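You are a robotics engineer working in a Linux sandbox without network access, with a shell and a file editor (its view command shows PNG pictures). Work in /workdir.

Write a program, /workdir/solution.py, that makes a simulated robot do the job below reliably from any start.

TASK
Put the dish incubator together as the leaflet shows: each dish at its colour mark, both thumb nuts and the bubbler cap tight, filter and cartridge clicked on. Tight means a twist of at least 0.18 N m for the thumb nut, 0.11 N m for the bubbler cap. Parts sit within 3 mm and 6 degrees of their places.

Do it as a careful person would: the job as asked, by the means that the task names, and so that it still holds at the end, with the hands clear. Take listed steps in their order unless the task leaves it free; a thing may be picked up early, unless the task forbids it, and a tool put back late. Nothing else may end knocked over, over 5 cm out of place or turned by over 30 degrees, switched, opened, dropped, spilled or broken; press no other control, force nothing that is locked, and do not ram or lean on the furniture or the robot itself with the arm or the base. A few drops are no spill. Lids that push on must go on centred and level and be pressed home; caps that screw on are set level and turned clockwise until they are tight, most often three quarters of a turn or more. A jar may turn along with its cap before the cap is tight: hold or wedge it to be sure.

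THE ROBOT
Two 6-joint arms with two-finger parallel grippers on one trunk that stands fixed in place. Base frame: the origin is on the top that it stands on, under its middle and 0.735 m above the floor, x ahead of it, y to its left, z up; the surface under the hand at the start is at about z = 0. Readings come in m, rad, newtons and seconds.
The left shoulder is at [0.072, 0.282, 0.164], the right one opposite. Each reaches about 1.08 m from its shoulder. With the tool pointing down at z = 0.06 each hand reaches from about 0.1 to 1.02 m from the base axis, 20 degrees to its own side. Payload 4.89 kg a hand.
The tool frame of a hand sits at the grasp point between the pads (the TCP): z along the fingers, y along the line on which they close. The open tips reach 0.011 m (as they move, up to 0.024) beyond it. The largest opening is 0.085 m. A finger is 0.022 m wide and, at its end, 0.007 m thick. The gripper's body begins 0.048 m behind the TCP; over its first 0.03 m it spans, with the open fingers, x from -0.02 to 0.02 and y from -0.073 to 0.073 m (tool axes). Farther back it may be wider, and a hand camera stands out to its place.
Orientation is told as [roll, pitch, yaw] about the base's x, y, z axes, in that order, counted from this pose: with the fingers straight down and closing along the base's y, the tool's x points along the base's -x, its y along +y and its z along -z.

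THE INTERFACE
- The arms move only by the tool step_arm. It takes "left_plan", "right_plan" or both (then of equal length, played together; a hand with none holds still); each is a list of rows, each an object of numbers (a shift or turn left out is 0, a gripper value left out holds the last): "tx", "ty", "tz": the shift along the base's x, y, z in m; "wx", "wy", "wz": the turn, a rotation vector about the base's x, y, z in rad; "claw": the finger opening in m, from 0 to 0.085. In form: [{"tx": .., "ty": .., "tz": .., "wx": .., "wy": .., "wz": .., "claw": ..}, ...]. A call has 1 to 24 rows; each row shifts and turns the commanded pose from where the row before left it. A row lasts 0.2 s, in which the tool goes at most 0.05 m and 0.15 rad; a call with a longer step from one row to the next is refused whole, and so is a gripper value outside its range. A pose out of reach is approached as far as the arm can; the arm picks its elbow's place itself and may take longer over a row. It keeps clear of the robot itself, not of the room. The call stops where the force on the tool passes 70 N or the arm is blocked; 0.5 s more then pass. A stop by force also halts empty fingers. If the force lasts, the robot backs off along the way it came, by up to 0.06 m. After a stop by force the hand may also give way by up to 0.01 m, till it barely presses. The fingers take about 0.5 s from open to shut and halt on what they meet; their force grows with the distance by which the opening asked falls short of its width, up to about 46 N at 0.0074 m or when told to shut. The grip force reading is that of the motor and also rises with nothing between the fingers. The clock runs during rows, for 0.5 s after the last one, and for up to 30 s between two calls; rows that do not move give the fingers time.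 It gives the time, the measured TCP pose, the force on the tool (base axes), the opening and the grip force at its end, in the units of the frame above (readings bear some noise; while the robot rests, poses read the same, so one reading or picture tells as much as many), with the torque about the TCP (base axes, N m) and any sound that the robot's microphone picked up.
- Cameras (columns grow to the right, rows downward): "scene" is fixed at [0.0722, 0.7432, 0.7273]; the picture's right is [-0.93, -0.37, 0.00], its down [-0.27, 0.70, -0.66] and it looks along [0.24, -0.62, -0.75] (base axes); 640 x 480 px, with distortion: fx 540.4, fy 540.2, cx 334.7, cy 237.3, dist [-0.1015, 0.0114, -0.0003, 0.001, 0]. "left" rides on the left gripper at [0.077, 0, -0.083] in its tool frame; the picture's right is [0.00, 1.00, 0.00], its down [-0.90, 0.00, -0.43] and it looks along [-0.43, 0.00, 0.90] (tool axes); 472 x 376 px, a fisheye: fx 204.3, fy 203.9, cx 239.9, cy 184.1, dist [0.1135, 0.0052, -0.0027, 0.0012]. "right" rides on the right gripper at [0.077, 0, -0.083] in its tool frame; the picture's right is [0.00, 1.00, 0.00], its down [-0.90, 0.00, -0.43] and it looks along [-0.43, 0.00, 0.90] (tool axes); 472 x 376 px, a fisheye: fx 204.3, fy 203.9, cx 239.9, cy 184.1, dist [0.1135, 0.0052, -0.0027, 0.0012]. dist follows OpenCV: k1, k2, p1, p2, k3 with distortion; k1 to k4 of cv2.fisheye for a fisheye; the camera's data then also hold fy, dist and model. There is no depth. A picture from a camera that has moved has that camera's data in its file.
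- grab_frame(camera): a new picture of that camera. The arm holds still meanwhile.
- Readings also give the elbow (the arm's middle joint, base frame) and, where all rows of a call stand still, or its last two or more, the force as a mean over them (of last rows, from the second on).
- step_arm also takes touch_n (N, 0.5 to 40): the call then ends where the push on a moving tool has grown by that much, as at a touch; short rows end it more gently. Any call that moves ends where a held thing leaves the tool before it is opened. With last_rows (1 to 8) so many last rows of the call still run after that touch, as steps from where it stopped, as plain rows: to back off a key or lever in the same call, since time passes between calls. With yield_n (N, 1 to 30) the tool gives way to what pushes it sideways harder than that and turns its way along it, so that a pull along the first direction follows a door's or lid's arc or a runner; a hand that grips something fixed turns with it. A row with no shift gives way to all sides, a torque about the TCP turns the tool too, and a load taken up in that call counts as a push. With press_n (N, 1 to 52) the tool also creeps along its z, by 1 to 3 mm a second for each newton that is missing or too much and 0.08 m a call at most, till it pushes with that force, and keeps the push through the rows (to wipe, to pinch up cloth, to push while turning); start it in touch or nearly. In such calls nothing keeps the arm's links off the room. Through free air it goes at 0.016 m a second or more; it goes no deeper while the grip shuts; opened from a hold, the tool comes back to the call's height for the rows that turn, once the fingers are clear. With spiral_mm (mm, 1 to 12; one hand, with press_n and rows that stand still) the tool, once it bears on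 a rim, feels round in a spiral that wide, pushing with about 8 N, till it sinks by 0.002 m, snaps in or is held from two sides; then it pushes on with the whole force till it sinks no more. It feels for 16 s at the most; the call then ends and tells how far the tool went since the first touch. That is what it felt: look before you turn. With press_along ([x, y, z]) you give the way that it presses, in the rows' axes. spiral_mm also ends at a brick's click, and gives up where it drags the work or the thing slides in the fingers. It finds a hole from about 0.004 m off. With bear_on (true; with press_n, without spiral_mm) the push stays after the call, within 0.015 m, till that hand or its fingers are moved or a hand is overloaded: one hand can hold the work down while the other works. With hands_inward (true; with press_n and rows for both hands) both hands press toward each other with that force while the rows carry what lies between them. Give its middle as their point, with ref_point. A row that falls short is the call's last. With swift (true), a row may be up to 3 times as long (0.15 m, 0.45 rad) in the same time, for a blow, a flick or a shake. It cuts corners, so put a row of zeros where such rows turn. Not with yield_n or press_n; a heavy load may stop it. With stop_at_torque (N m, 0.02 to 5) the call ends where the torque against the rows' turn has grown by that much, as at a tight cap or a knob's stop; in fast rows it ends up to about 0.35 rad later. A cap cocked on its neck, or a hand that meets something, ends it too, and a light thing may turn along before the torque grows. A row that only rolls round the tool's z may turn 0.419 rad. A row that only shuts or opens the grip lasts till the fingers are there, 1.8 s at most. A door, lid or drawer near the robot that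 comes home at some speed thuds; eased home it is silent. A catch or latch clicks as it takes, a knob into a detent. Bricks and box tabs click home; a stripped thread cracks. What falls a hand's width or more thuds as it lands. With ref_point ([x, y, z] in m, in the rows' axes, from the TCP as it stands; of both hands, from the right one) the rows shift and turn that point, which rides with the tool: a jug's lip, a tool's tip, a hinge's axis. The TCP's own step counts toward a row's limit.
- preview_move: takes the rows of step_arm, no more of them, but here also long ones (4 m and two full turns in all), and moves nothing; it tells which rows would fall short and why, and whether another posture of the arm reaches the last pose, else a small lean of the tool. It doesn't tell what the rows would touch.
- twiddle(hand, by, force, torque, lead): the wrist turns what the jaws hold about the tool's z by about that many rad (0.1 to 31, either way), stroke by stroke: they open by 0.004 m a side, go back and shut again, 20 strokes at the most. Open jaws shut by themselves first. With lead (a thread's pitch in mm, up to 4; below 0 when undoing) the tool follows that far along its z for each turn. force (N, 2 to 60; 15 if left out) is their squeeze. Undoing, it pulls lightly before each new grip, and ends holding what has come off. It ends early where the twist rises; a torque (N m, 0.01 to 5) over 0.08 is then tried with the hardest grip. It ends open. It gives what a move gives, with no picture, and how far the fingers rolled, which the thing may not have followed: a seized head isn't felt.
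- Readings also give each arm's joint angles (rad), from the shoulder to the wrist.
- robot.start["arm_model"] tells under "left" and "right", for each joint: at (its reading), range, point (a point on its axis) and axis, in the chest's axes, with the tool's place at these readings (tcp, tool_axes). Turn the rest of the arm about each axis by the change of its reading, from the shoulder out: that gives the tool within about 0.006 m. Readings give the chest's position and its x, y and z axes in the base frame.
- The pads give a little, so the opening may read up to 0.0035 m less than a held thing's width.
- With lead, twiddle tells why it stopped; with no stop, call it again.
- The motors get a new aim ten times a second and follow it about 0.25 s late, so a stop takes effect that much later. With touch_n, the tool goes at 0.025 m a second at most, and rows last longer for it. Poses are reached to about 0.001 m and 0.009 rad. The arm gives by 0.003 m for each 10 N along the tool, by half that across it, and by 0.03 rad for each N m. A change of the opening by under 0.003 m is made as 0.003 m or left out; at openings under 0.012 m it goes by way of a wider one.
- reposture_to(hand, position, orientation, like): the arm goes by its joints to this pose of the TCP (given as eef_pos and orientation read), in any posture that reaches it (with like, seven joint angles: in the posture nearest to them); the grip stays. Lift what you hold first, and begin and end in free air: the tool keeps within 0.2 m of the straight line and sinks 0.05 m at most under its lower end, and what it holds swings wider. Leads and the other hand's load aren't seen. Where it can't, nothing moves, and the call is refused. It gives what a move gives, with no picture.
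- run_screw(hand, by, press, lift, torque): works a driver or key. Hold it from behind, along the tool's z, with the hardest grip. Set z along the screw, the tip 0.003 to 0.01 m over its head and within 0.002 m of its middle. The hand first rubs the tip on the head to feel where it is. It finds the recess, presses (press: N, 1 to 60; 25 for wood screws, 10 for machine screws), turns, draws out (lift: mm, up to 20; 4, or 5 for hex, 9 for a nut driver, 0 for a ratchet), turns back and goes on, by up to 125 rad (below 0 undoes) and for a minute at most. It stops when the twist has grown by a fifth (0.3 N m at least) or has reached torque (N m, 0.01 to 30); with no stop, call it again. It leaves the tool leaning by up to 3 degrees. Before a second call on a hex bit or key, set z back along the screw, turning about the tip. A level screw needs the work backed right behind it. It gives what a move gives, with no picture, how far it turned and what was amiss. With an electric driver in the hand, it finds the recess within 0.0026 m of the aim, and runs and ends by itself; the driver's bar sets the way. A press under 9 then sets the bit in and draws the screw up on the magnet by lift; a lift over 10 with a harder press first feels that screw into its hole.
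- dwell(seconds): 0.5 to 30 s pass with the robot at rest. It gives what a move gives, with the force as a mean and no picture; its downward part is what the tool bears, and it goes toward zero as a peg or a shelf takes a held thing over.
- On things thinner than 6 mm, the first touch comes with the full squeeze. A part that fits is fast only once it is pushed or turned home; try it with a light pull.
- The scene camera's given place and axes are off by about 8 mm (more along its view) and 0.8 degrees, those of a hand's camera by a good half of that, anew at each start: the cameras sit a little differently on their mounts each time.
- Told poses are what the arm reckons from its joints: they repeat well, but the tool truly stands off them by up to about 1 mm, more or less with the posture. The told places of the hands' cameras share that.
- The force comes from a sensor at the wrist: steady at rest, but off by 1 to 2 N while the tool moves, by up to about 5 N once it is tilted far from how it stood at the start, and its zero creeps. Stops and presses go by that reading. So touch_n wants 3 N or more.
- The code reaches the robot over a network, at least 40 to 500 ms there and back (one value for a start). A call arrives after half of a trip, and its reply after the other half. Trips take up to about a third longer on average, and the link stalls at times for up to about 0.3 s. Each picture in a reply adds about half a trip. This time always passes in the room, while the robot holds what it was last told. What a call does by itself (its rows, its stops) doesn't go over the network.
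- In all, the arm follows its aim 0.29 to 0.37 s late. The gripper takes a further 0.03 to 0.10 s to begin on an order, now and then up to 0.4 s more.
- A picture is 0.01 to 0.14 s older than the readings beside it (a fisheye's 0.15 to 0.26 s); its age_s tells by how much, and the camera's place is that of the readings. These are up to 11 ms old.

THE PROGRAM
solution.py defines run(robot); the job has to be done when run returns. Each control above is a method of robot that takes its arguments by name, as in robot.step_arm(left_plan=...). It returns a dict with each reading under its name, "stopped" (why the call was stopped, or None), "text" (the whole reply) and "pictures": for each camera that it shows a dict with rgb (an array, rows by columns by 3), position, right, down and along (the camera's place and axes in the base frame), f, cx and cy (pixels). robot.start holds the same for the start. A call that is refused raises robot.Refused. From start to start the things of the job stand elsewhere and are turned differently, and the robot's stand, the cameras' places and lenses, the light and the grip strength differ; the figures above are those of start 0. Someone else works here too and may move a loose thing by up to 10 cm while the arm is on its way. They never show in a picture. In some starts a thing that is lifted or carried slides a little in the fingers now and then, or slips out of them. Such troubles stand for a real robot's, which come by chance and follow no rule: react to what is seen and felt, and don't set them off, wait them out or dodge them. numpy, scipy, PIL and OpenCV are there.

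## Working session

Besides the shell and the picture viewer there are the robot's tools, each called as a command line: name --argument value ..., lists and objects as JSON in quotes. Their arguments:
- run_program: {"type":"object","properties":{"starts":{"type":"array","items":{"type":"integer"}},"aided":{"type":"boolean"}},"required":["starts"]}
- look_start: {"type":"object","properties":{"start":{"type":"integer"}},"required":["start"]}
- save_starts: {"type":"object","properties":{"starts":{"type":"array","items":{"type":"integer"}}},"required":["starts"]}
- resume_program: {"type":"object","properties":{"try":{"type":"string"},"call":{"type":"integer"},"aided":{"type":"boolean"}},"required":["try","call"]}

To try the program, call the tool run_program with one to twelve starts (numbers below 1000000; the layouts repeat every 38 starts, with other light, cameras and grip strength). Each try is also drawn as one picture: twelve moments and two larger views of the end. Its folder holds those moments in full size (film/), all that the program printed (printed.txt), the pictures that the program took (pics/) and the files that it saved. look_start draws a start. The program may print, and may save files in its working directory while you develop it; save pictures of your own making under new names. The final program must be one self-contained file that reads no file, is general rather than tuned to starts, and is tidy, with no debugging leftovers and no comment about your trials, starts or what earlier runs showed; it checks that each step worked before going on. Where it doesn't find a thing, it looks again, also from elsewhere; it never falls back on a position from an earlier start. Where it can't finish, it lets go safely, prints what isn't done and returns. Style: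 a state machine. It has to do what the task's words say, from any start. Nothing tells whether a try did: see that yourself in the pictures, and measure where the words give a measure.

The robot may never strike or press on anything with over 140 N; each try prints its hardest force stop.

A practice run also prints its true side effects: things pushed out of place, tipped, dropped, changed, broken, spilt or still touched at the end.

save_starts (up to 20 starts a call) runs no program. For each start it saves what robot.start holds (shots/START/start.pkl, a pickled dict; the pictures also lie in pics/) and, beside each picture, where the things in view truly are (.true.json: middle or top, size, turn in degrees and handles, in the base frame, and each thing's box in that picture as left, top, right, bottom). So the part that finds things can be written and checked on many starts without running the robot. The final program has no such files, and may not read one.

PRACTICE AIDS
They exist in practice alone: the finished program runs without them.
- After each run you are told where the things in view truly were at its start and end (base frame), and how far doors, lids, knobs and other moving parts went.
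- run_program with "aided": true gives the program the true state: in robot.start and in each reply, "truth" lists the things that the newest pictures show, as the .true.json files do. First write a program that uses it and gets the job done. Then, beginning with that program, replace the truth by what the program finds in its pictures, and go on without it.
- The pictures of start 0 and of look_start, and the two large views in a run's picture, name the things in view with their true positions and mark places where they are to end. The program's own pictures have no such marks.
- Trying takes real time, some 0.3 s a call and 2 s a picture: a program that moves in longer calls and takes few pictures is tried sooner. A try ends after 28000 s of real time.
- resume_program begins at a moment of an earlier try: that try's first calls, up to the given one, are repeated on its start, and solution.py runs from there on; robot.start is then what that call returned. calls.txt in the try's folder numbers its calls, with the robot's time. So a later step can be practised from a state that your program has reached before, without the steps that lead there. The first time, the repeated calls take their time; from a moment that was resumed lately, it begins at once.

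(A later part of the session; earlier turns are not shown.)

```bash
cd /workdir && cat src/p7*.py
```

```text
# ---------------------------------------------------------------- the job

MOST_TROUBLES = 12
LOOK_TURNS = np.array([0, 40, -40, 80, -80, 120, -120]) * DEG
TAPS = np.vstack([np.zeros(3), 1.8 * MM * circle(6), 3.6 * MM * circle(9)])
LOOKOUTS = list(itertools.product((60, 190, -70), (0, -200, 200, -380, 380, -540, 540)))


@dataclass
class Step:
    """One picture of the leaflet. Sizes are in mm, on the incubator.

    entry is how far above its final height the part meets what guides it, and loose how far above
    it comes to rest. It is then screwed down (pitch, twist), clicked on, or left as it is.
    """

    part: Part
    place: tuple
    height: float = 0
    entry: float = 0
    loose: float = 0
    yaw: float = 0
    carrier: "Step" = None
    pitch: float = 0
    twist: float = 0
    clicks: bool = False
    item: Item = None
    turns: float = 0
    done: bool = False

    @property
    def guided(self):
        """Whether the part goes on a stud, a nipple or into a socket, which sets its place."""
        return self.entry > 5

    def sunk(self):
        """How far the part has been screwed down."""
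        return min(self.turns * self.pitch, self.loose) * MM

    def nominal(self, world):
        return world.on_base(self.place, self.height * MM, self.yaw)

    def final(self, world):
        """Where the part belongs, given where the part under it has come to stand."""
        goal = self.nominal(world)
        if self.carrier:
            goal = self.carrier.item.pose @ inverse(self.carrier.nominal(world)) @ goal
        return goal

    def rest(self, world):
        return shifted(self.final(world), self.loose * MM * Z)


def leaflet_steps(marks):
    plates = {place[1]: Step(PLATE, place, yaw=90 * DEG) for place in PLATE_PLACES}
    dishes = [Step(DISHES[colour], (np.sign(x) * WELL_OFFSET, y), WELL_FLOOR, entry=4, carrier=plates[y])
              for colour, (x, y) in marks.items()]
    nuts = [Step(NUT, place, 38, entry=16, loose=6, pitch=1, twist=0.3) for place in STUD_PLACES]
    bottle = Step(BOTTLE, SOCKET_PLACE, entry=18)
    cap = Step(CAP, SOCKET_PLACE, 20, entry=48, loose=9, carrier=bottle, pitch=3, twist=0.22)
    return [*plates.values(), *dishes, Step(COVER, (0, 50), entry=18), *nuts, bottle, cap,
            Step(FILTER, SOCKET_PLACE, 73, entry=9, loose=1, carrier=cap, clicks=True),
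            Step(CARTRIDGE, NIPPLE_PLACE, entry=11, loose=5, clicks=True)]


class Job:
    """The state machine. Each state is a method that returns the next one."""

    def __init__(self, robot):
        self.link = Link(robot)
        self.arms = [Arm(self.link, side) for side in ("left", "right")]
        self.world = World(self.arms)
        self.eyes = Eyes(self.world)
        self.arm, self.steps, self.step, self.grasp = self.arms[0], [], None, None
        self.holding, self.troubles, self.last_seen = False, 0, {}

    def run(self):
        state = self.survey
        while state:
            try:
                state = state()
            except Trouble as trouble:
                print(f"{self.step.part.name if self.step else 'survey'}: {trouble}")
                self.troubles += 1
                state = self.recover if self.troubles < MOST_TROUBLES else self.give_up

    # ------------------------------------------------------------ moves shared by the states

    def park(self, arm):
        if length((arm.pose - arm.rest)[:3, 3]) > 10 * MM:
            above = shifted(arm.pose, max(0, 0.42 - arm.pose[2, 3]) * Z)
            way = self.world.base is not None and self.world.route(arm, arm.pose, arm.rest, arm.opening)
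            arm.follow(way or line(arm.pose, above) + arm.sweep(above, arm.rest))

    def travel(self, arm, way, opening=None):
        """Take this arm along a free way, with the other one out of the way."""
        if not way:
            raise Trouble(f"there is no free way for the {arm.side} hand")
        self.park(self.world.other(arm))
        self.arm = arm
        if opening:
            arm.set_fingers(min(opening, arm.opening))
        arm.follow(way)
        if opening:
            arm.set_fingers(opening)

    def hover(self, arm, stance):
        above = shifted(stance.tool, HOVER * Z)
        self.travel(arm, self.world.route(arm, arm.pose, above, min(stance.opening, arm.opening)), stance.opening)

    def go_over(self, arm, point, yaws, heights):
        """Bring the arm's camera over a point. Returns whether that could be done."""
        self.park(self.world.other(arm))
        way = self.world.vantage(arm, point, yaws, heights)
        if not way or not arm.reaches(way):
            return False
        self.travel(arm, way, WIDE_OPEN)
        return True

    def look_at(self, point, heights, side=0):
        """Look at a point from above with whichever arm can, from another side at each new try."""
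        for arm in sorted(self.arms, key=lambda arm: (arm is not self.arm) * 0.15 + length(arm.shoulder - point)):
            yaws = arm.pan(rigid(point, DOWN)) + np.roll(LOOK_TURNS, -self.troubles - side)
            if self.go_over(arm, point, yaws, heights):
                return self.eyes.look(arm)
        return None

    def arms_in_turn(self):
        return [self.arm, self.world.other(self.arm)]

    def can_do(self, grasp):
        """Whether there is a way to the grasp's stances, and the arm can follow it."""
        arm, world = grasp.arm, self.world
        there = [arm.pose] if self.holding else world.route(arm, arm.pose, grasp.pick.tool, grasp.pick.opening)
        onward = there and world.route(arm, there[-1], grasp.place.tool, grasp.handle.width, grasp)
        if not onward:
            return False
        self.park(world.other(arm))
        return arm.reaches(there + onward)

    def let_go(self):
        grasp = self.grasp
        grasp.item.pose, grasp.item.distance = grasp.arm.pose @ grasp.hold, np.inf
        grasp.arm.ease_off()
        grasp.arm.set_fingers(grasp.place.opening)
        self.holding = False
        grasp.arm.rise()

    def stand_over(self, item):
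        """Bring a hand, upright, over a seated item."""
        for arm in self.arms_in_turn():
            self.grasp = Grasp(arm, item, item.part.handle, item.part.handle.hold())
            self.grasp.pick = self.world.best_stance(self.grasp, item.pose)
            if self.grasp.pick:
                return self.hover(arm, self.grasp.pick)
        raise Trouble("neither hand can stand over it")

    def take_again(self):
        """Come down round the step's seated item. Returns the tool's pose there."""
        if not np.allclose(self.arm.pose, shifted(self.grasp.pick.tool, HOVER * Z), atol=0.015):
            self.stand_over(self.step.item)
        grasp = self.grasp
        tool = grasp.item.part.likest(grasp.item.pose, grasp.pick.tool @ grasp.hold) @ inverse(grasp.hold)
        self.arm.move(shifted(tool, 0.75 * HOVER * Z))
        self.arm.lower(tool)
        return tool

    def leave(self, tool):
        """Open the fingers, and go back to where the hand stood over this pose."""
        arm = self.arm
        arm.ease_off()
        arm.set_fingers(self.grasp.pick.opening)
        arm.rise()
        arm.follow(arm.sweep(arm.pose, shifted(tool, HOVER * Z), elbow_room=0))

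    def forget(self, item):
        self.last_seen[item.part] = item.key
        self.world.items = [each for each in self.world.items if each is not item]

    # ------------------------------------------------------------ states

    def survey(self):
        """Find the incubator, learn the cameras' errors on it, and list the parts."""
        world, eyes = self.world, self.eyes
        for arm in self.arms:
            self.park(arm)
        views = [arm.picture(world.other(arm)) for arm in self.arms]
        world.base = world.bench = eyes.find_base(views)
        if world.base is None:
            raise Trouble("the incubator is not in sight")
        wide = []
        for arm in self.arms:
            facing = heading(world.base)
            if self.go_over(arm, world.on_base((60, -200 * arm.mirror))[:3, 3], facing + LOOK_TURNS / 2, (0.3, 0.36)):
                wide.append(arm.picture(world.other(arm)))
            near = [arm.picture(world.other(arm)) for side in np.array([-55, 20, 95]) * DEG * arm.mirror
                    if self.go_over(arm, carry(world.base, MAT.centre), facing + side + LOOK_TURNS / 3, (0.14, 0.18))]
            if len(near) < 2 or not eyes.calibrate(near):
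                raise Trouble(f"the {arm.side} camera did not get a clear look at the incubator")
        for view in views + wide:
            view.recalibrate()
        eyes.find_bench(wide + views)
        eyes.search(wide)
        self.steps, self.troubles = leaflet_steps(eyes.marks), 0
        return self.choose

    def choose(self):
        """Take up the first step that is not done."""
        step = next((step for step in self.steps if not step.done), None)
        if step is not self.step:
            self.step, self.troubles = step, 0
        if step is None:
            return self.finish
        if step.item:
            return self.check
        loose = self.world.loose(step.part)
        if not loose:
            return self.seek
        return self.plan if min(item.distance for item in loose) < NEAR else self.inspect

    def seek(self):
        """Look round for the step's part, beginning where it was last seen."""
        part, world = self.step.part, self.world
        points = [world.on_base(place)[:3, 3] for place in LOOKOUTS]
        if part in self.last_seen:
            points = sorted([self.last_seen[part], *points], key=lambda point: length(point - self.last_seen[part]))
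        for point in points:
            if self.look_at(point, (0.22, 0.28, 0.34)) and world.loose(part):
                return self.choose
        self.troubles += 3
        raise Trouble("it was not found")

    def inspect(self):
        """Look from near at a part that has been seen from afar only."""
        item = min(self.world.loose(self.step.part), key=lambda item: item.distance)
        self.last_seen[item.part] = item.key
        self.look_at(item.key, (0.14, 0.17, 0.2))
        return self.plan if self.world.loose(item.part) else self.seek

    def plan(self):
        """Choose an item and a grasp: straight to its place, or else to a spot from which that works."""
        items, goal = self.world.loose(self.step.part), self.step.rest(self.world)
        items.sort(key=lambda item: (item.distance > NEAR, tilt(item.pose) > 3 * DEG))
        self.grasp = next(filter(self.can_do, self.world.ways(items, goal, self.arms_in_turn())), None)
        if self.grasp is None:
            self.forget(items[0])
            raise Trouble("neither hand can take it")
        return self.approach

    def approach(self):
        """Stand over the item, look again, and aim at where it is now."""
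        grasp, world = self.grasp, self.world
        arm, part, expected = grasp.arm, grasp.item.part, grasp.pick.tool @ grasp.hold
        self.last_seen[part] = grasp.item.key
        self.hover(arm, grasp.pick)
        view = self.eyes.look(arm)
        item = min(world.loose(part), key=lambda item: part.apart(item.pose, expected)[0], default=None)
        if item is None or part.apart(item.pose, expected)[0] > 15 * MM:
            raise Trouble("it is no longer where it was seen")
        if self.eyes.refine(item, view) < LEAST_MERIT:
            self.forget(item)
            raise Trouble("it cannot be made out from above")
        gripping = part.likest(item.pose, expected)
        grasp.item = item
        stance = part.apart(gripping, expected)[1] < 20 * DEG and world.stance(grasp, gripping)
        if not stance:
            raise Trouble("it lies otherwise than it seemed")
        grasp.pick = stance
        return self.grip

    def grip(self):
        """Come down round the item and close the fingers on it."""
        grasp = self.grasp
        arm, item = grasp.arm, grasp.item
        arm.move(shifted(grasp.pick.tool, 0.75 * HOVER * Z))
        arm.set_fingers(grasp.pick.opening)
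        arm.lower(grasp.pick.tool)
        arm.set_fingers(grasp.handle.shut)
        if not arm.holds(grasp.handle):
            self.forget(item)
            raise Trouble("the fingers did not close on it")
        self.holding = True
        return self.put_aside if grasp.aside else self.deliver

    def deliver(self):
        """Carry the item over its place, and look at the place and at how the item sits in the hand."""
        grasp, step, world = self.grasp, self.step, self.world
        arm, item = grasp.arm, grasp.item
        above = shifted(grasp.place.tool, (step.entry - step.loose + 25) * MM * Z)
        self.travel(arm, world.route(arm, arm.pose, above, grasp.handle.width, grasp))
        item.pose = arm.pose @ grasp.hold
        view = self.eyes.look(arm, item)
        if step.carrier:
            under, before = step.carrier.item, step.carrier.item.pose
            self.eyes.settle(under, view, on_the_flat(1 * MM, 1 * DEG), LEAST_MERIT)
            under.pose = midway(before, under.pose)
        tool = item.part.likest(step.rest(world), grasp.place.tool @ grasp.hold) @ inverse(grasp.hold)
        grasp.place.tool, moved = tool, length((tool - grasp.place.tool)[:2, 3])
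        if moved > 15 * MM:
            raise Trouble("its place has moved")
        return self.seat

    def seat(self):
        """Lower the item by feel until it rests in its place, and let go."""
        grasp, step = self.grasp, self.step
        arm, tool, lead_in = grasp.arm, grasp.place.tool, (step.entry - step.loose) * MM
        arm.move(shifted(tool, (lead_in + 20 * MM) * Z))
        arm.lower(shifted(tool, (lead_in + 6 * MM) * Z))
        for offset in TAPS if step.part in DISHES.values() else TAPS[:1]:
            if offset.any():
                arm.rise(4 * MM)
                arm.move(shifted(tool, offset + (lead_in + 4 * MM) * Z))
            if not arm.feel(shifted(tool, offset - 8 * MM * Z)):
                raise Trouble("nothing bears it at its place")
            if (arm.pose - tool)[2, 3] < 1.8 * MM:
                break
        else:
            if step.guided:
                arm.press(9, 3, spiral_mm=5)
                arm.ease_off()
        if not arm.holds(grasp.handle):
            raise Trouble("it slipped out of the fingers")
        if step.entry and abs(arm.pose - tool)[2, 3] > (4.5 if step.guided else 3) * MM:
            raise Trouble("it does not go in")
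        self.link.sounds = ""
        self.let_go()
        step.item, step.turns, grasp.item.seated = grasp.item, 0, True
        rest = step.rest(self.world)
        step.item.pose = shifted(rest, (step.item.pose - rest)[:3, 3] * (0.5, 0.5, 0))
        return self.check

    def put_aside(self):
        """Set the item down on the spot that its grasp names."""
        grasp = self.grasp
        arm, tool = grasp.arm, grasp.place.tool
        self.travel(arm, self.world.route(arm, arm.pose, shifted(tool, 0.025 * Z), grasp.handle.width, grasp))
        arm.feel(shifted(tool, -4 * MM * Z))
        self.let_go()
        return self.choose

    def check(self):
        """Look from above whether the item has come to rest in its place."""
        step, item, felt = self.step, self.step.item, self.step.item.pose
        if step.loose or length(yaw_and_lean(self.arm.pose)[1]) > 20 * DEG:
            self.stand_over(item)
        views = (self.look_at(item.key, (0.2, 0.24), side) if side else self.eyes.look(self.arm) for side in (0, 3, 4))
        seen = any(view and self.eyes.settle(item, view, on_the_flat(3 * MM, 5 * DEG)) for view in views)
        shift, swing = item.part.apart(item.pose, shifted(step.rest(self.world), -step.sunk() * Z))
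        if not seen or shift > (4.5 if step.guided else 2.3) * MM or swing > (8 if step.guided else 4) * DEG:
            step.item, item.seated = None, False
            raise Trouble("it does not sit right")
        if step.guided:
            item.pose = midway(felt, item.pose)
        step.done = not step.loose
        return self.choose if step.done else self.screw if step.pitch else self.click

    def screw(self):
        """Turn a nut or the cap clockwise until it takes the twist."""
        step, tool = self.step, self.take_again()
        arm, due, tight = self.arm, step.loose / step.pitch, False
        while not tight and step.turns < due + 3:
            arm.shift_to((step.item.pose @ inverse(self.grasp.hold))[:3, 3])
            reply = self.link.call("twiddle", hand=arm.side, by=3 * np.pi, torque=step.twist, lead=step.pitch)
            before, tight = step.sunk(), "torque asked" in str(reply["stopped"])
            step.turns += max(reply["fingers rolled"] / (2 * np.pi), 0.2)
            step.item.pose = shifted(step.item.pose, (before - step.sunk()) * Z)
        self.leave(tool)
        if not tight:
            step.turns = 0
            raise Trouble("it did not get tight")
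        step.done = True
        return self.choose

    def click(self):
        """Push the filter or the cartridge down, harder and harder, until it is heard to snap on."""
        step, tool = self.step, self.take_again()
        self.arm.set_fingers(step.part.handle.shut)
        for force in (20, 32, 43, 52):
            if "snap" not in self.link.sounds:
                self.arm.press(force, 10)
        self.leave(tool)
        if "snap" not in self.link.sounds:
            raise Trouble("it did not click")
        step.item.pose = shifted(step.item.pose, -step.loose * MM * Z)
        step.done = True
        return self.choose

    def recover(self):
        """Get the hand empty and clear, so that the step can begin again."""
        arm, grasp = self.arm, self.grasp
        if not self.steps:
            return self.survey
        if self.holding and not arm.holds(grasp.handle):
            self.holding = False
            grasp.item.pose = arm.pose @ grasp.hold
            self.forget(grasp.item)
        if self.holding:
            grasp.item.pose = grasp.pick.tool @ grasp.hold
            if not any(map(self.can_do, self.world.asides(grasp.item, [grasp], None))):
                grasp.place = grasp.pick
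            return self.put_aside
        if arm.opening < self.step.part.handle.width + 4 * MM:
            arm.set_fingers(self.step.part.handle.width + 10 * MM)
        if not self.world.is_free(arm, arm.pose, arm.opening):
            arm.rise()
        if arm.links(arm.pose)[2] < 0:
            self.park(arm)
        return self.choose

    def give_up(self):
        """Set down what the hand still holds, right where it is."""
        with contextlib.suppress(Trouble):
            if self.holding:
                self.arm.feel(shifted(self.arm.pose, -self.arm.pose[2, 3] * Z), step=3 * MM)
                self.let_go()
        return self.finish

    def finish(self):
        """Take the hands clear and tell what is left undone."""
        for arm in self.arms_in_turn():
            with contextlib.suppress(Trouble):
                self.park(arm)
        undone = [step.part.name for step in self.steps if not step.done] if self.steps else ["everything"]
        print("Not done: " + ", ".join(undone) if undone else "All done.")


def run(robot):
    Job(robot).run()
```

```bash
cd /workdir && cat src/p6*.py
```

```text
# ---------------------------------------------------------------- finding things

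CAMERA_SIGMA = [4 * MM] * 3 + [0.7 * DEG] * 3 + [0.004, 0.006, 0.006]
SIGHT, NEAR = 0.55, 0.29
LEAST_MERIT = 0.38


def on_the_flat(shift, swing):
    """A fit's sigma for something that stands level at a known height."""
    return [shift, shift, 1e-5, 1e-5, 1e-5, swing]


def loosely(shift, rise, swing):
    """A fit's sigma for something that may be tipped."""
    return [shift, shift, rise, swing, swing, swing]


class Plan:
    """A picture laid flat on a level plane under the camera."""

    def __init__(self, view, height, cell, half_size):
        steps = np.arange(-half_size, half_size, cell)
        x, y = np.meshgrid(view.eye[0] + steps, view.eye[1] + steps, indexing="ij")
        self.view, self.cell, self.points = view, cell, np.dstack([x, y, np.full(x.shape, height)])
        self.pixels = view.project(self.points)
        self.colours, self.inside = view.colours(self.pixels), view.in_frame(self.pixels)

    def painted(self, paint):
        return self.inside & (likeness(paint, self.colours) > 0.5)

    def blobs(self, mask, least, most):
        """The pixels at the middles of patches whose largest inner circle has a radius in this range."""
        filled = np.zeros(mask.shape, np.uint8)
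        outlines, _ = cv2.findContours(mask.astype(np.uint8), cv2.RETR_LIST, cv2.CHAIN_APPROX_NONE)
        for outline in outlines:
            if cv2.contourArea(outline) < (4 * most / self.cell) ** 2:
                cv2.drawContours(filled, [outline], 0, 1, cv2.FILLED)
        depth = cv2.distanceTransform(filled, cv2.DIST_L2, 5) * self.cell
        count, labels = cv2.connectedComponents((depth > least).astype(np.uint8))
        patches = [np.nonzero(labels == label) for label in range(1, count)]
        return [self.pixels[patch].mean(0) for patch in patches if depth[patch].max() < most]

    def rings(self, radius):
        """The pixels at the middles of bright rings round a darker hole."""
        bright, size = self.colours.min(-1), round(radius / self.cell)
        kernel = cv2.circle(np.zeros((2 * size + 1,) * 2, np.uint8), (size, size), size, 1)
        hole = cv2.blur(bright, (size, size))
        return self.blobs(cv2.erode(bright, kernel) > 1.12 * hole + 0.02, 0, radius)

    def windows(self, paint, radius):
        """The pixels at the middles of round gaps of about this radius in a paint."""
        count, labels = cv2.connectedComponents((~self.painted(paint)).astype(np.uint8))
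        shares = np.bincount(labels.ravel()) * self.cell ** 2 / (np.pi * radius ** 2)
        return [self.pixels[labels == label].mean(0) for label in range(1, count) if 0.5 < shares[label] < 2.5]

    def bluish(self, bench):
        """Where the picture is a little bluer than its surroundings and than the board."""
        tint = np.clip(400 * (self.colours[..., 2] - self.colours[..., 0]) + 100, 0, 255).astype(np.uint8)
        around = cv2.medianBlur(tint, 2 * round(0.06 / self.cell) + 1).astype(int)
        below = self.view.at_height(self.pixels, BOARD_TOP)
        on_board = self.inside & (BOARD.distance(carry(inverse(bench), below)) < 8 * MM)
        if on_board.any():
            around[on_board] = np.maximum(around[on_board], np.percentile(tint[on_board], 75))
        return (cv2.blur(tint, (3, 3)) - around > 10) & self.painted("water")


def attitudes(part, tips):
    """Rotations in which a part may be found, tipped by these angles."""
    for tip in tips:
        yaws = range(0, 360, 20) if tip else range(0, 360 // part.sides, 15) if part.sides else [0]
        yield from (turn(yaw * DEG * Z) @ turn(tip * X) for yaw in yaws)


class Eyes:
    """Keeps the world in step with the pictures."""

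    def __init__(self, world):
        self.world = world
        self.marks = {}

    def face(self):
        """The flat features on the incubator's top."""
        return [MAT, *(Solid(colour, (3, 18), -0.02, 0, place) for colour, place in self.marks.items())]

    def landmarks(self):
        """What the incubator is known by, and the least quality of a true fit.

        The cover's walls blur the edges of the mat, so the dishes stand in for it once they are set.
        """
        world = self.world
        dishes = [item for item in world.items if item.seated and item.part in DISHES.values()]
        if len(dishes) < len(DISHES):
            return [*self.face(), *([RING] if self.marks else [])], 0.3
        lids = [dish.part.shown[0].moved(carry(inverse(world.base), dish.key)) for dish in dishes]
        return [*self.face()[1:], RING, *lids], 0.15

    def screens(self, without=None):
        """The solids that may hide something or be its backdrop."""
        world = self.world
        things = [(item.part.shown, item.pose) for item in world.items if item is not without]
        things += [([*BASE.solids, MAT], world.base), ([HOLDER], world.bench), (LEAFLET.solids, world.leaflet)]
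        return [(solid, pose) for solids, pose in things for solid in solids if solid.paint not in CLEAR_PAINTS]

    @staticmethod
    def base_guesses(view):
        """Poses at which a plan of the picture looks like the white housing with its dark mat."""
        plan = Plan(view, BASE_TOP, 6 * MM, 0.75)
        seen = view.sees(plan.points.reshape(-1, 3)).reshape(plan.points.shape[:2])
        shades = np.where(seen, plan.colours.min(-1), 0.5).astype(np.float32)
        steps = np.arange(-30, 31) * plan.cell
        patch, guesses = np.array(list(itertools.product(steps, steps, [-0.01 * MM]))), []
        for yaw in np.arange(0, 360, 5) * DEG:
            local = patch @ turn(yaw * Z)
            outside = HOUSING.distance(local - MM * Z)
            shade = np.where(MAT.distance(local) <= 0, 0.15, np.where(outside <= 0, 1.0, 0.5))
            shade, mask = (image.reshape(61, 61).astype(np.float32) for image in (shade, outside < 20 * MM))
            match = np.nan_to_num(cv2.matchTemplate(shades, shade, cv2.TM_CCOEFF_NORMED, mask=mask), posinf=0)
            row, column = np.unravel_index(match.argmax(), match.shape)
            guesses.append((match.max(), rigid(plan.points[row + 30, column + 30], turn(yaw * Z))))
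        return [pose for score, pose in sorted(guesses, key=lambda guess: -guess[0])[:3] if score > 0.55]

    def find_base(self, views):
        """Search the views for the incubator. Returns its pose, or None."""
        best, (solids, best_quality) = None, self.landmarks()
        for view in views:
            for guess in self.base_guesses(view):
                reach = max(3, 12 * MM * view.focal[0] / length(view.eye - guess[:3, 3]))
                pose, quality = fit(solids, guess, [view], on_the_flat(10 * MM, 5 * DEG), np.geomspace(reach, 1.5, 5))
                if quality > best_quality:
                    best, best_quality = pose, quality
        return best

    def read_marks(self, views):
        """Learn which colour stands at which mark. Returns whether all four were clear."""
        votes = np.zeros((4, 4))
        for view, (row, place) in itertools.product(views, enumerate(MARK_PLACES)):
            strip = carry(self.world.on_base(place), np.outer(spread(14 * MM, 4 * MM), Y))
            strip = strip[view.sees(strip, self.screens())]
            if len(strip):
                votes[row] += [view.paint_at(colour, strip).sum() for colour in COLOURS]
        order = max(itertools.permutations(range(4)), key=lambda order: votes[range(4), order].sum())
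        self.marks = {COLOURS[index]: place for index, place in zip(order, MARK_PLACES)}
        return (votes[range(4), order] > 0.6 * votes.sum(1) + 2).all()

    def calibrate(self, views):
        """Fit one camera's error, with the incubator's pose, to views from several sides."""
        world, camera, found = self.world, views[0].camera, self.find_base(views)
        if found is not None:
            world.base = world.bench = found
        for sigma, reaches in [(8 * MM, (12, 9, 6, 4, 3)), (3 * MM, (2.5, 2, 1.5))]:
            world.base, quality = fit(self.face(), world.base, views, on_the_flat(sigma, 2 * DEG) + CAMERA_SIGMA,
                                      reaches, self.screens())
            if not self.marks and not self.read_marks(views):
                self.marks = {}
        return quality > 0.45 and bool(self.marks) and length(camera.error[:3]) < 25 * MM

    def find_bench(self, views):
        """Place the board, which the incubator stands on at first, and the leaflet behind it."""
        world = self.world
        world.bench = world.base
        pose, quality = fit([BOARD, HOLDER], world.base, views, on_the_flat(10 * MM, 2 * DEG),
                            screens=[(HOUSING, world.base)])
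        if quality > 0.3:
            world.bench = pose
        across, ink, count = np.arange(-350, 351, 5) * MM, 0, 1e-6
        sheet = carry(world.bench @ LEAFLET_POSE, list(itertools.product([0], across, np.arange(20, 200, 4) * MM)))
        for view in views:
            seen = view.sees(sheet).reshape(len(across), -1)
            shade = view.colours(view.project(sheet).reshape(len(across), -1, 2)).min(-1)
            busy = (np.abs(np.diff(shade, 2, axis=1)) > 0.04) & seen[:, 2:] & seen[:, :-2]
            ink, count = ink + busy.sum(1), count + seen.sum(1)
        printed = np.where(count > 10, np.minimum(ink / count, 0.2) - 0.1, 0)
        shifts = np.arange(-120, 121, 5) * MM
        world.leaflet_shift = max(shifts, key=lambda shift: printed[np.abs(across - shift) < 195 * MM].sum())

    def sightings(self, part, low, high):
        """Spots of two plans that may show one of the part's solids, and how it would be tipped."""
        tips = (0, 90 * DEG) if part.can_lie else (0,)
        if part is BOTTLE:
            neck, _, water = part.shown
            yield from ((neck, pixel, tips[:1]) for pixel in high.rings(10 * MM))
            yield from ((water, pixel, tips[1:]) for pixel in low.blobs(low.bluish(self.world.bench), 9 * MM, 35 * MM))
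        if part is DISHES["yellow"]:
            yield from ((part.solids[1], pixel, tips) for pixel in low.windows("yellow", 11 * MM))
        for solid in part.shown[:2 if part is CARTRIDGE else 1]:
            least = solid.half.min() if part.can_lie else solid.half[0]
            if solid.paint in VIVID_PAINTS:
                pixels = low.blobs(low.painted(solid.paint), 0.6 * least, 1.3 * solid.half[0] + 10 * MM)
                yield from ((solid, pixel, tips) for pixel in pixels)

    def explained(self, view, paint, pixel):
        """Whether a spot of this paint belongs to the robot, the leaflet or something known."""
        world = self.world
        low, high = (view.at_height(pixel[None], height) for height in (0.01, 0.085))
        if length(low[0] - view.eye) > SIGHT or view.shows_robot_at(low[0]):
            return True
        alike = (paint, "mat") if paint in VIVID_PAINTS else (*CLEAR_PAINTS, "white")
        things = [(item.part.solids, item.pose) for item in world.items]
        things += [([*self.face(), RING], world.base), ([HOLDER], world.bench)]
        screens = [(solid, pose) for solids, pose in things for solid in solids if solid.paint in alike]
        screens += [(SOCKET, world.base)] if paint == "black" else []
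        tall = [(thing.solids[0], pose) for thing, pose in world.surroundings()]
        return not (view.sees(low, screens) & view.sees(high, tall))[0]

    def guesses(self, view, part, solid, pixel, tips):
        """Poses at which the part, resting on something, shows this solid at this pixel."""
        tops = self.world.tops()
        for rotation in attitudes(part, tips):
            rise = (rotation @ solid.centre)[2] - (part.skin @ rotation[2]).min()
            for height, face, pose in tops:
                point = view.at_height(pixel, height + rise)
                if face.distance(carry(inverse(pose), point - (rise + MM) * Z)) <= 6 * MM:
                    yield rigid(point - rotation @ solid.centre, rotation)
                    if face is BOARD:
                        break

    def laid_level(self, part, pose):
        """The nearest pose in which the part stands or lies level on what is under it."""
        axis, key = pose[:3, 2], part.shown[0].centre
        if part.can_lie and tilt(pose) > 45 * DEG:
            rotation = level_across(unit(axis * (1, 1, 0)))
        else:
            rotation = turn(shortest_turn(axis, Z)) @ pose[:3, :3]
        level = rigid(carry(pose, key) - rotation @ key, rotation)
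        return shifted(level, (self.world.floor(carry(pose, key)) - carry(level, part.skin)[:, 2].min()) * Z)

    def over_board(self, points, margin):
        offsets = carry(inverse(self.world.bench), points) - BOARD.centre
        return (np.abs(offsets) < BOARD.half + margin)[:, :2].all(1)

    def propped(self, part, pose):
        """The pose in which a flat-bottomed part rests here, perhaps with one end on the board."""
        foot, level = part.solids[-1], turn(shortest_turn(pose[:3, 2], Z)) @ pose[:3, :3]
        rim = foot.sharp_edges()[:, :3] * (1, 1, 0) @ level.T
        floors = BOARD_TOP * self.over_board(rim + pose[:3, 3], 3 * MM)
        slope_x, slope_y, height = linprog(Z, -(rim + Z), -floors, bounds=(None, None)).x
        return rigid((*pose[:2, 3], height), turn((slope_y, -slope_x, 0)) @ level)

    def in_the_holder(self, part, pose):
        """Whether the part would lie where the holder is."""
        depth = -HOLDER.distance(carry(inverse(self.world.bench) @ pose, part.skin)).min()
        return depth > 7 * MM and (part is not CAP or tilt(pose) > 20 * DEG)

    @staticmethod
    def judge(part, pose, views, screens, sigma, reaches=(4, 3, 2, 1.5)):
        """Fit the part. Returns its pose and a merit that counts both its edges and its paints."""
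        pose, quality = fit(part.shown, pose, views, sigma, reaches, screens)
        seen, painted = appearance(part, pose, views[-1], screens)
        return pose, quality / (0.75 if part is BOTTLE else 1) * ramp(painted, 0.2, 0.7) * ramp(seen, 0.3, 0.6)

    def measure(self, part, pose, views, screens):
        """Fit the part at rest on the level or on the board's edge, or tipped where near views clearly say so."""
        options, level = [], self.laid_level(part, pose)
        if distance_to(views[-1], part, pose) < NEAR:
            swing, doubt = (25 * DEG, 0.1 / len(views)) if part.can_lie else (8 * DEG, 0.25)
            pose, merit = self.judge(part, pose, views, screens, loosely(5 * MM, 3 * MM * len(views), swing))
            level = self.laid_level(part, pose)
            shift, swing = part.apart(pose, level)
            if shift > 4 * MM or swing > max(3 * DEG, 3 * MM / part.bound):
                sunk = max(0, -self.world.gaps(carry(pose, part.skin), self.world.obstacles()[:2]).min())
                sight = views[-1].eye - pose[:3, 3]
                options.append((shifted(pose, sunk * sight / sight[2]), merit - doubt))
        level, merit = self.judge(part, level, views, screens, on_the_flat(5 * MM, 15 * DEG))
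        sunk = self.over_board(carry(level, part.skin), -4 * MM).any() and level[2, 3] < BOARD_TOP / 2
        options.append((level, merit - 0.15 * sunk))
        if not part.can_lie and tilt(self.propped(part, level)) > 1 * DEG:
            for _ in range(2):
                level, merit = self.judge(part, self.propped(part, level), views, screens, on_the_flat(5 * MM, 5 * DEG))
            options.append((level, merit))
        return max(options, key=lambda option: option[1])

    def identify(self, part, guesses, views, screens):
        """The best of these guesses, fitted, and its merit. Standing is likelier than lying."""
        screens = [screen for screen in screens if any(view.may_matter(screen, part, guesses[0]) for view in views)]
        rough = [self.judge(part, guess, views, screens, on_the_flat(5 * MM, 8 * DEG), (4,))
                 for guess in guesses if not self.in_the_holder(part, guess)]
        rough = sorted((pair for pair in rough if pair[1] > LEAST_MERIT / 4), key=lambda pair: -pair[1])
        standing, lying = ([pose for pose, _ in rough if (tilt(pose) > 20 * DEG) == flag] for flag in (False, True))
        fine = [self.measure(part, pose, views, screens) for pose in standing[:3] + lying[:3]]
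        return max(fine, key=lambda pair: pair[1] - 0.06 * tilt(pair[0]), default=(guesses[0], 0.0))

    def search(self, views, leads=()):
        """Add to the world those missing parts that the views show. leads are items just given up."""
        world, found = self.world, []
        for view in views if world.missing() else ():
            plans = [Plan(view, height, 1.5 * MM, min(0.42, 1.5 * view.eye[2])) for height in (0.025, 0.075)]
            trials = [(item.part, item.part.heart, view.project(item.key), [item.pose]) for item in leads]
            trials += [(part, solid.paint, pixel, list(self.guesses(view, part, solid, pixel, tips)))
                       for part in dict.fromkeys(world.missing())
                       for solid, pixel, tips in self.sightings(part, *plans)
                       if not self.explained(view, solid.paint, pixel)]
            found += [(*self.identify(part, guesses, [view], self.screens()), part, view, paint, pixel)
                      for part, paint, pixel, guesses in trials]
        for pose, merit, part, view, paint, pixel in sorted(found, key=lambda each: -each[1]):
            if merit > LEAST_MERIT and part in world.missing() and not self.explained(view, paint, pixel):
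                world.items.append(Item(part, pose, view))
        return found

    def follow_base(self, view):
        """Fit the incubator anew where the view shows it well; what is on it moves along."""
        world, (solids, least_quality) = self.world, self.landmarks()
        dishes = [dish.shown[0] for dish in DISHES.values() if MAT not in solids]
        screens = [screen for screen in self.screens() if screen[0] not in (HOUSING, MAT, *dishes)]
        outline = carry(world.base, np.vstack([solid.sharp_edges()[:, :3] + solid.centre for solid in solids]))
        if length(view.eye - world.base[:3, 3]) > NEAR or view.sees(outline, screens).mean() < 0.4:
            return
        pose, quality = fit(solids, world.base, [view], on_the_flat(2 * MM, 0.5 * DEG), (4, 3, 2, 1.5), screens)
        if quality < least_quality:
            pose = self.find_base([view])
        if pose is not None:
            for item in world.items:
                if item.seated:
                    item.pose = pose @ inverse(world.base) @ item.pose
            world.base = pose

    def observe(self, view, held=None):
        """Check the loose items that this view shows from near, and look for those that are missing."""
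        world, doubted = self.world, {}
        self.follow_base(view)
        for item in world.items:
            part, screens = item.part, self.screens(item)
            if item.seated or item is held or distance_to(view, part, item.pose) > NEAR:
                continue
            screens = [screen for screen in screens if view.may_matter(screen, part, item.pose)]
            seen, painted = appearance(part, item.pose, view, screens)
            pose, merit = self.judge(part, item.pose, [view], screens, on_the_flat(5 * MM, 10 * DEG))
            unsure = merit < LEAST_MERIT or item.distance > NEAR or length((pose - item.pose)[:3, 3]) > 3 * MM
            if (seen > 0.85 and unsure) or (seen > 0.6 and merit < LEAST_MERIT / 3):
                doubted[item] = painted > 0.4 and merit > LEAST_MERIT / 2
        world.items = [item for item in world.items if item not in doubted]
        self.search([view], doubted)
        for item, likely in doubted.items():
            pixel = view.project(item.key)
            if likely and item.part in world.missing() and not self.explained(view, item.part.heart, pixel):
                world.items.append(item)

    def refine(self, item, view):
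        """Fit an item to a new view together with the one that it was found in. Returns the merit."""
        part, views = item.part, [view] if item.view is view or item.distance > NEAR else [item.view, view]
        tips = np.array([0, 45, 90] if part.can_lie else [0]) * DEG
        guesses = [rigid(item.key - rotation @ part.shown[0].centre, rotation) for rotation in attitudes(part, tips)]
        pose, merit = self.identify(part, [item.pose, *guesses], views, self.screens(item))
        if merit > LEAST_MERIT:
            item.pose = pose
        return merit

    def look(self, arm, held=None):
        """Take a picture and bring the world up to date with it."""
        view = arm.picture(self.world.other(arm))
        self.observe(view, held)
        return view

    def settle(self, item, view, sigma, least_merit=LEAST_MERIT / 2):
        """Fit a seated item anew, where the view shows it. Returns whether it does."""
        pose, merit = self.judge(item.part, item.pose, [view], self.screens(item), sigma)
        if merit > least_merit:
            item.pose = pose
        return merit > least_merit
```

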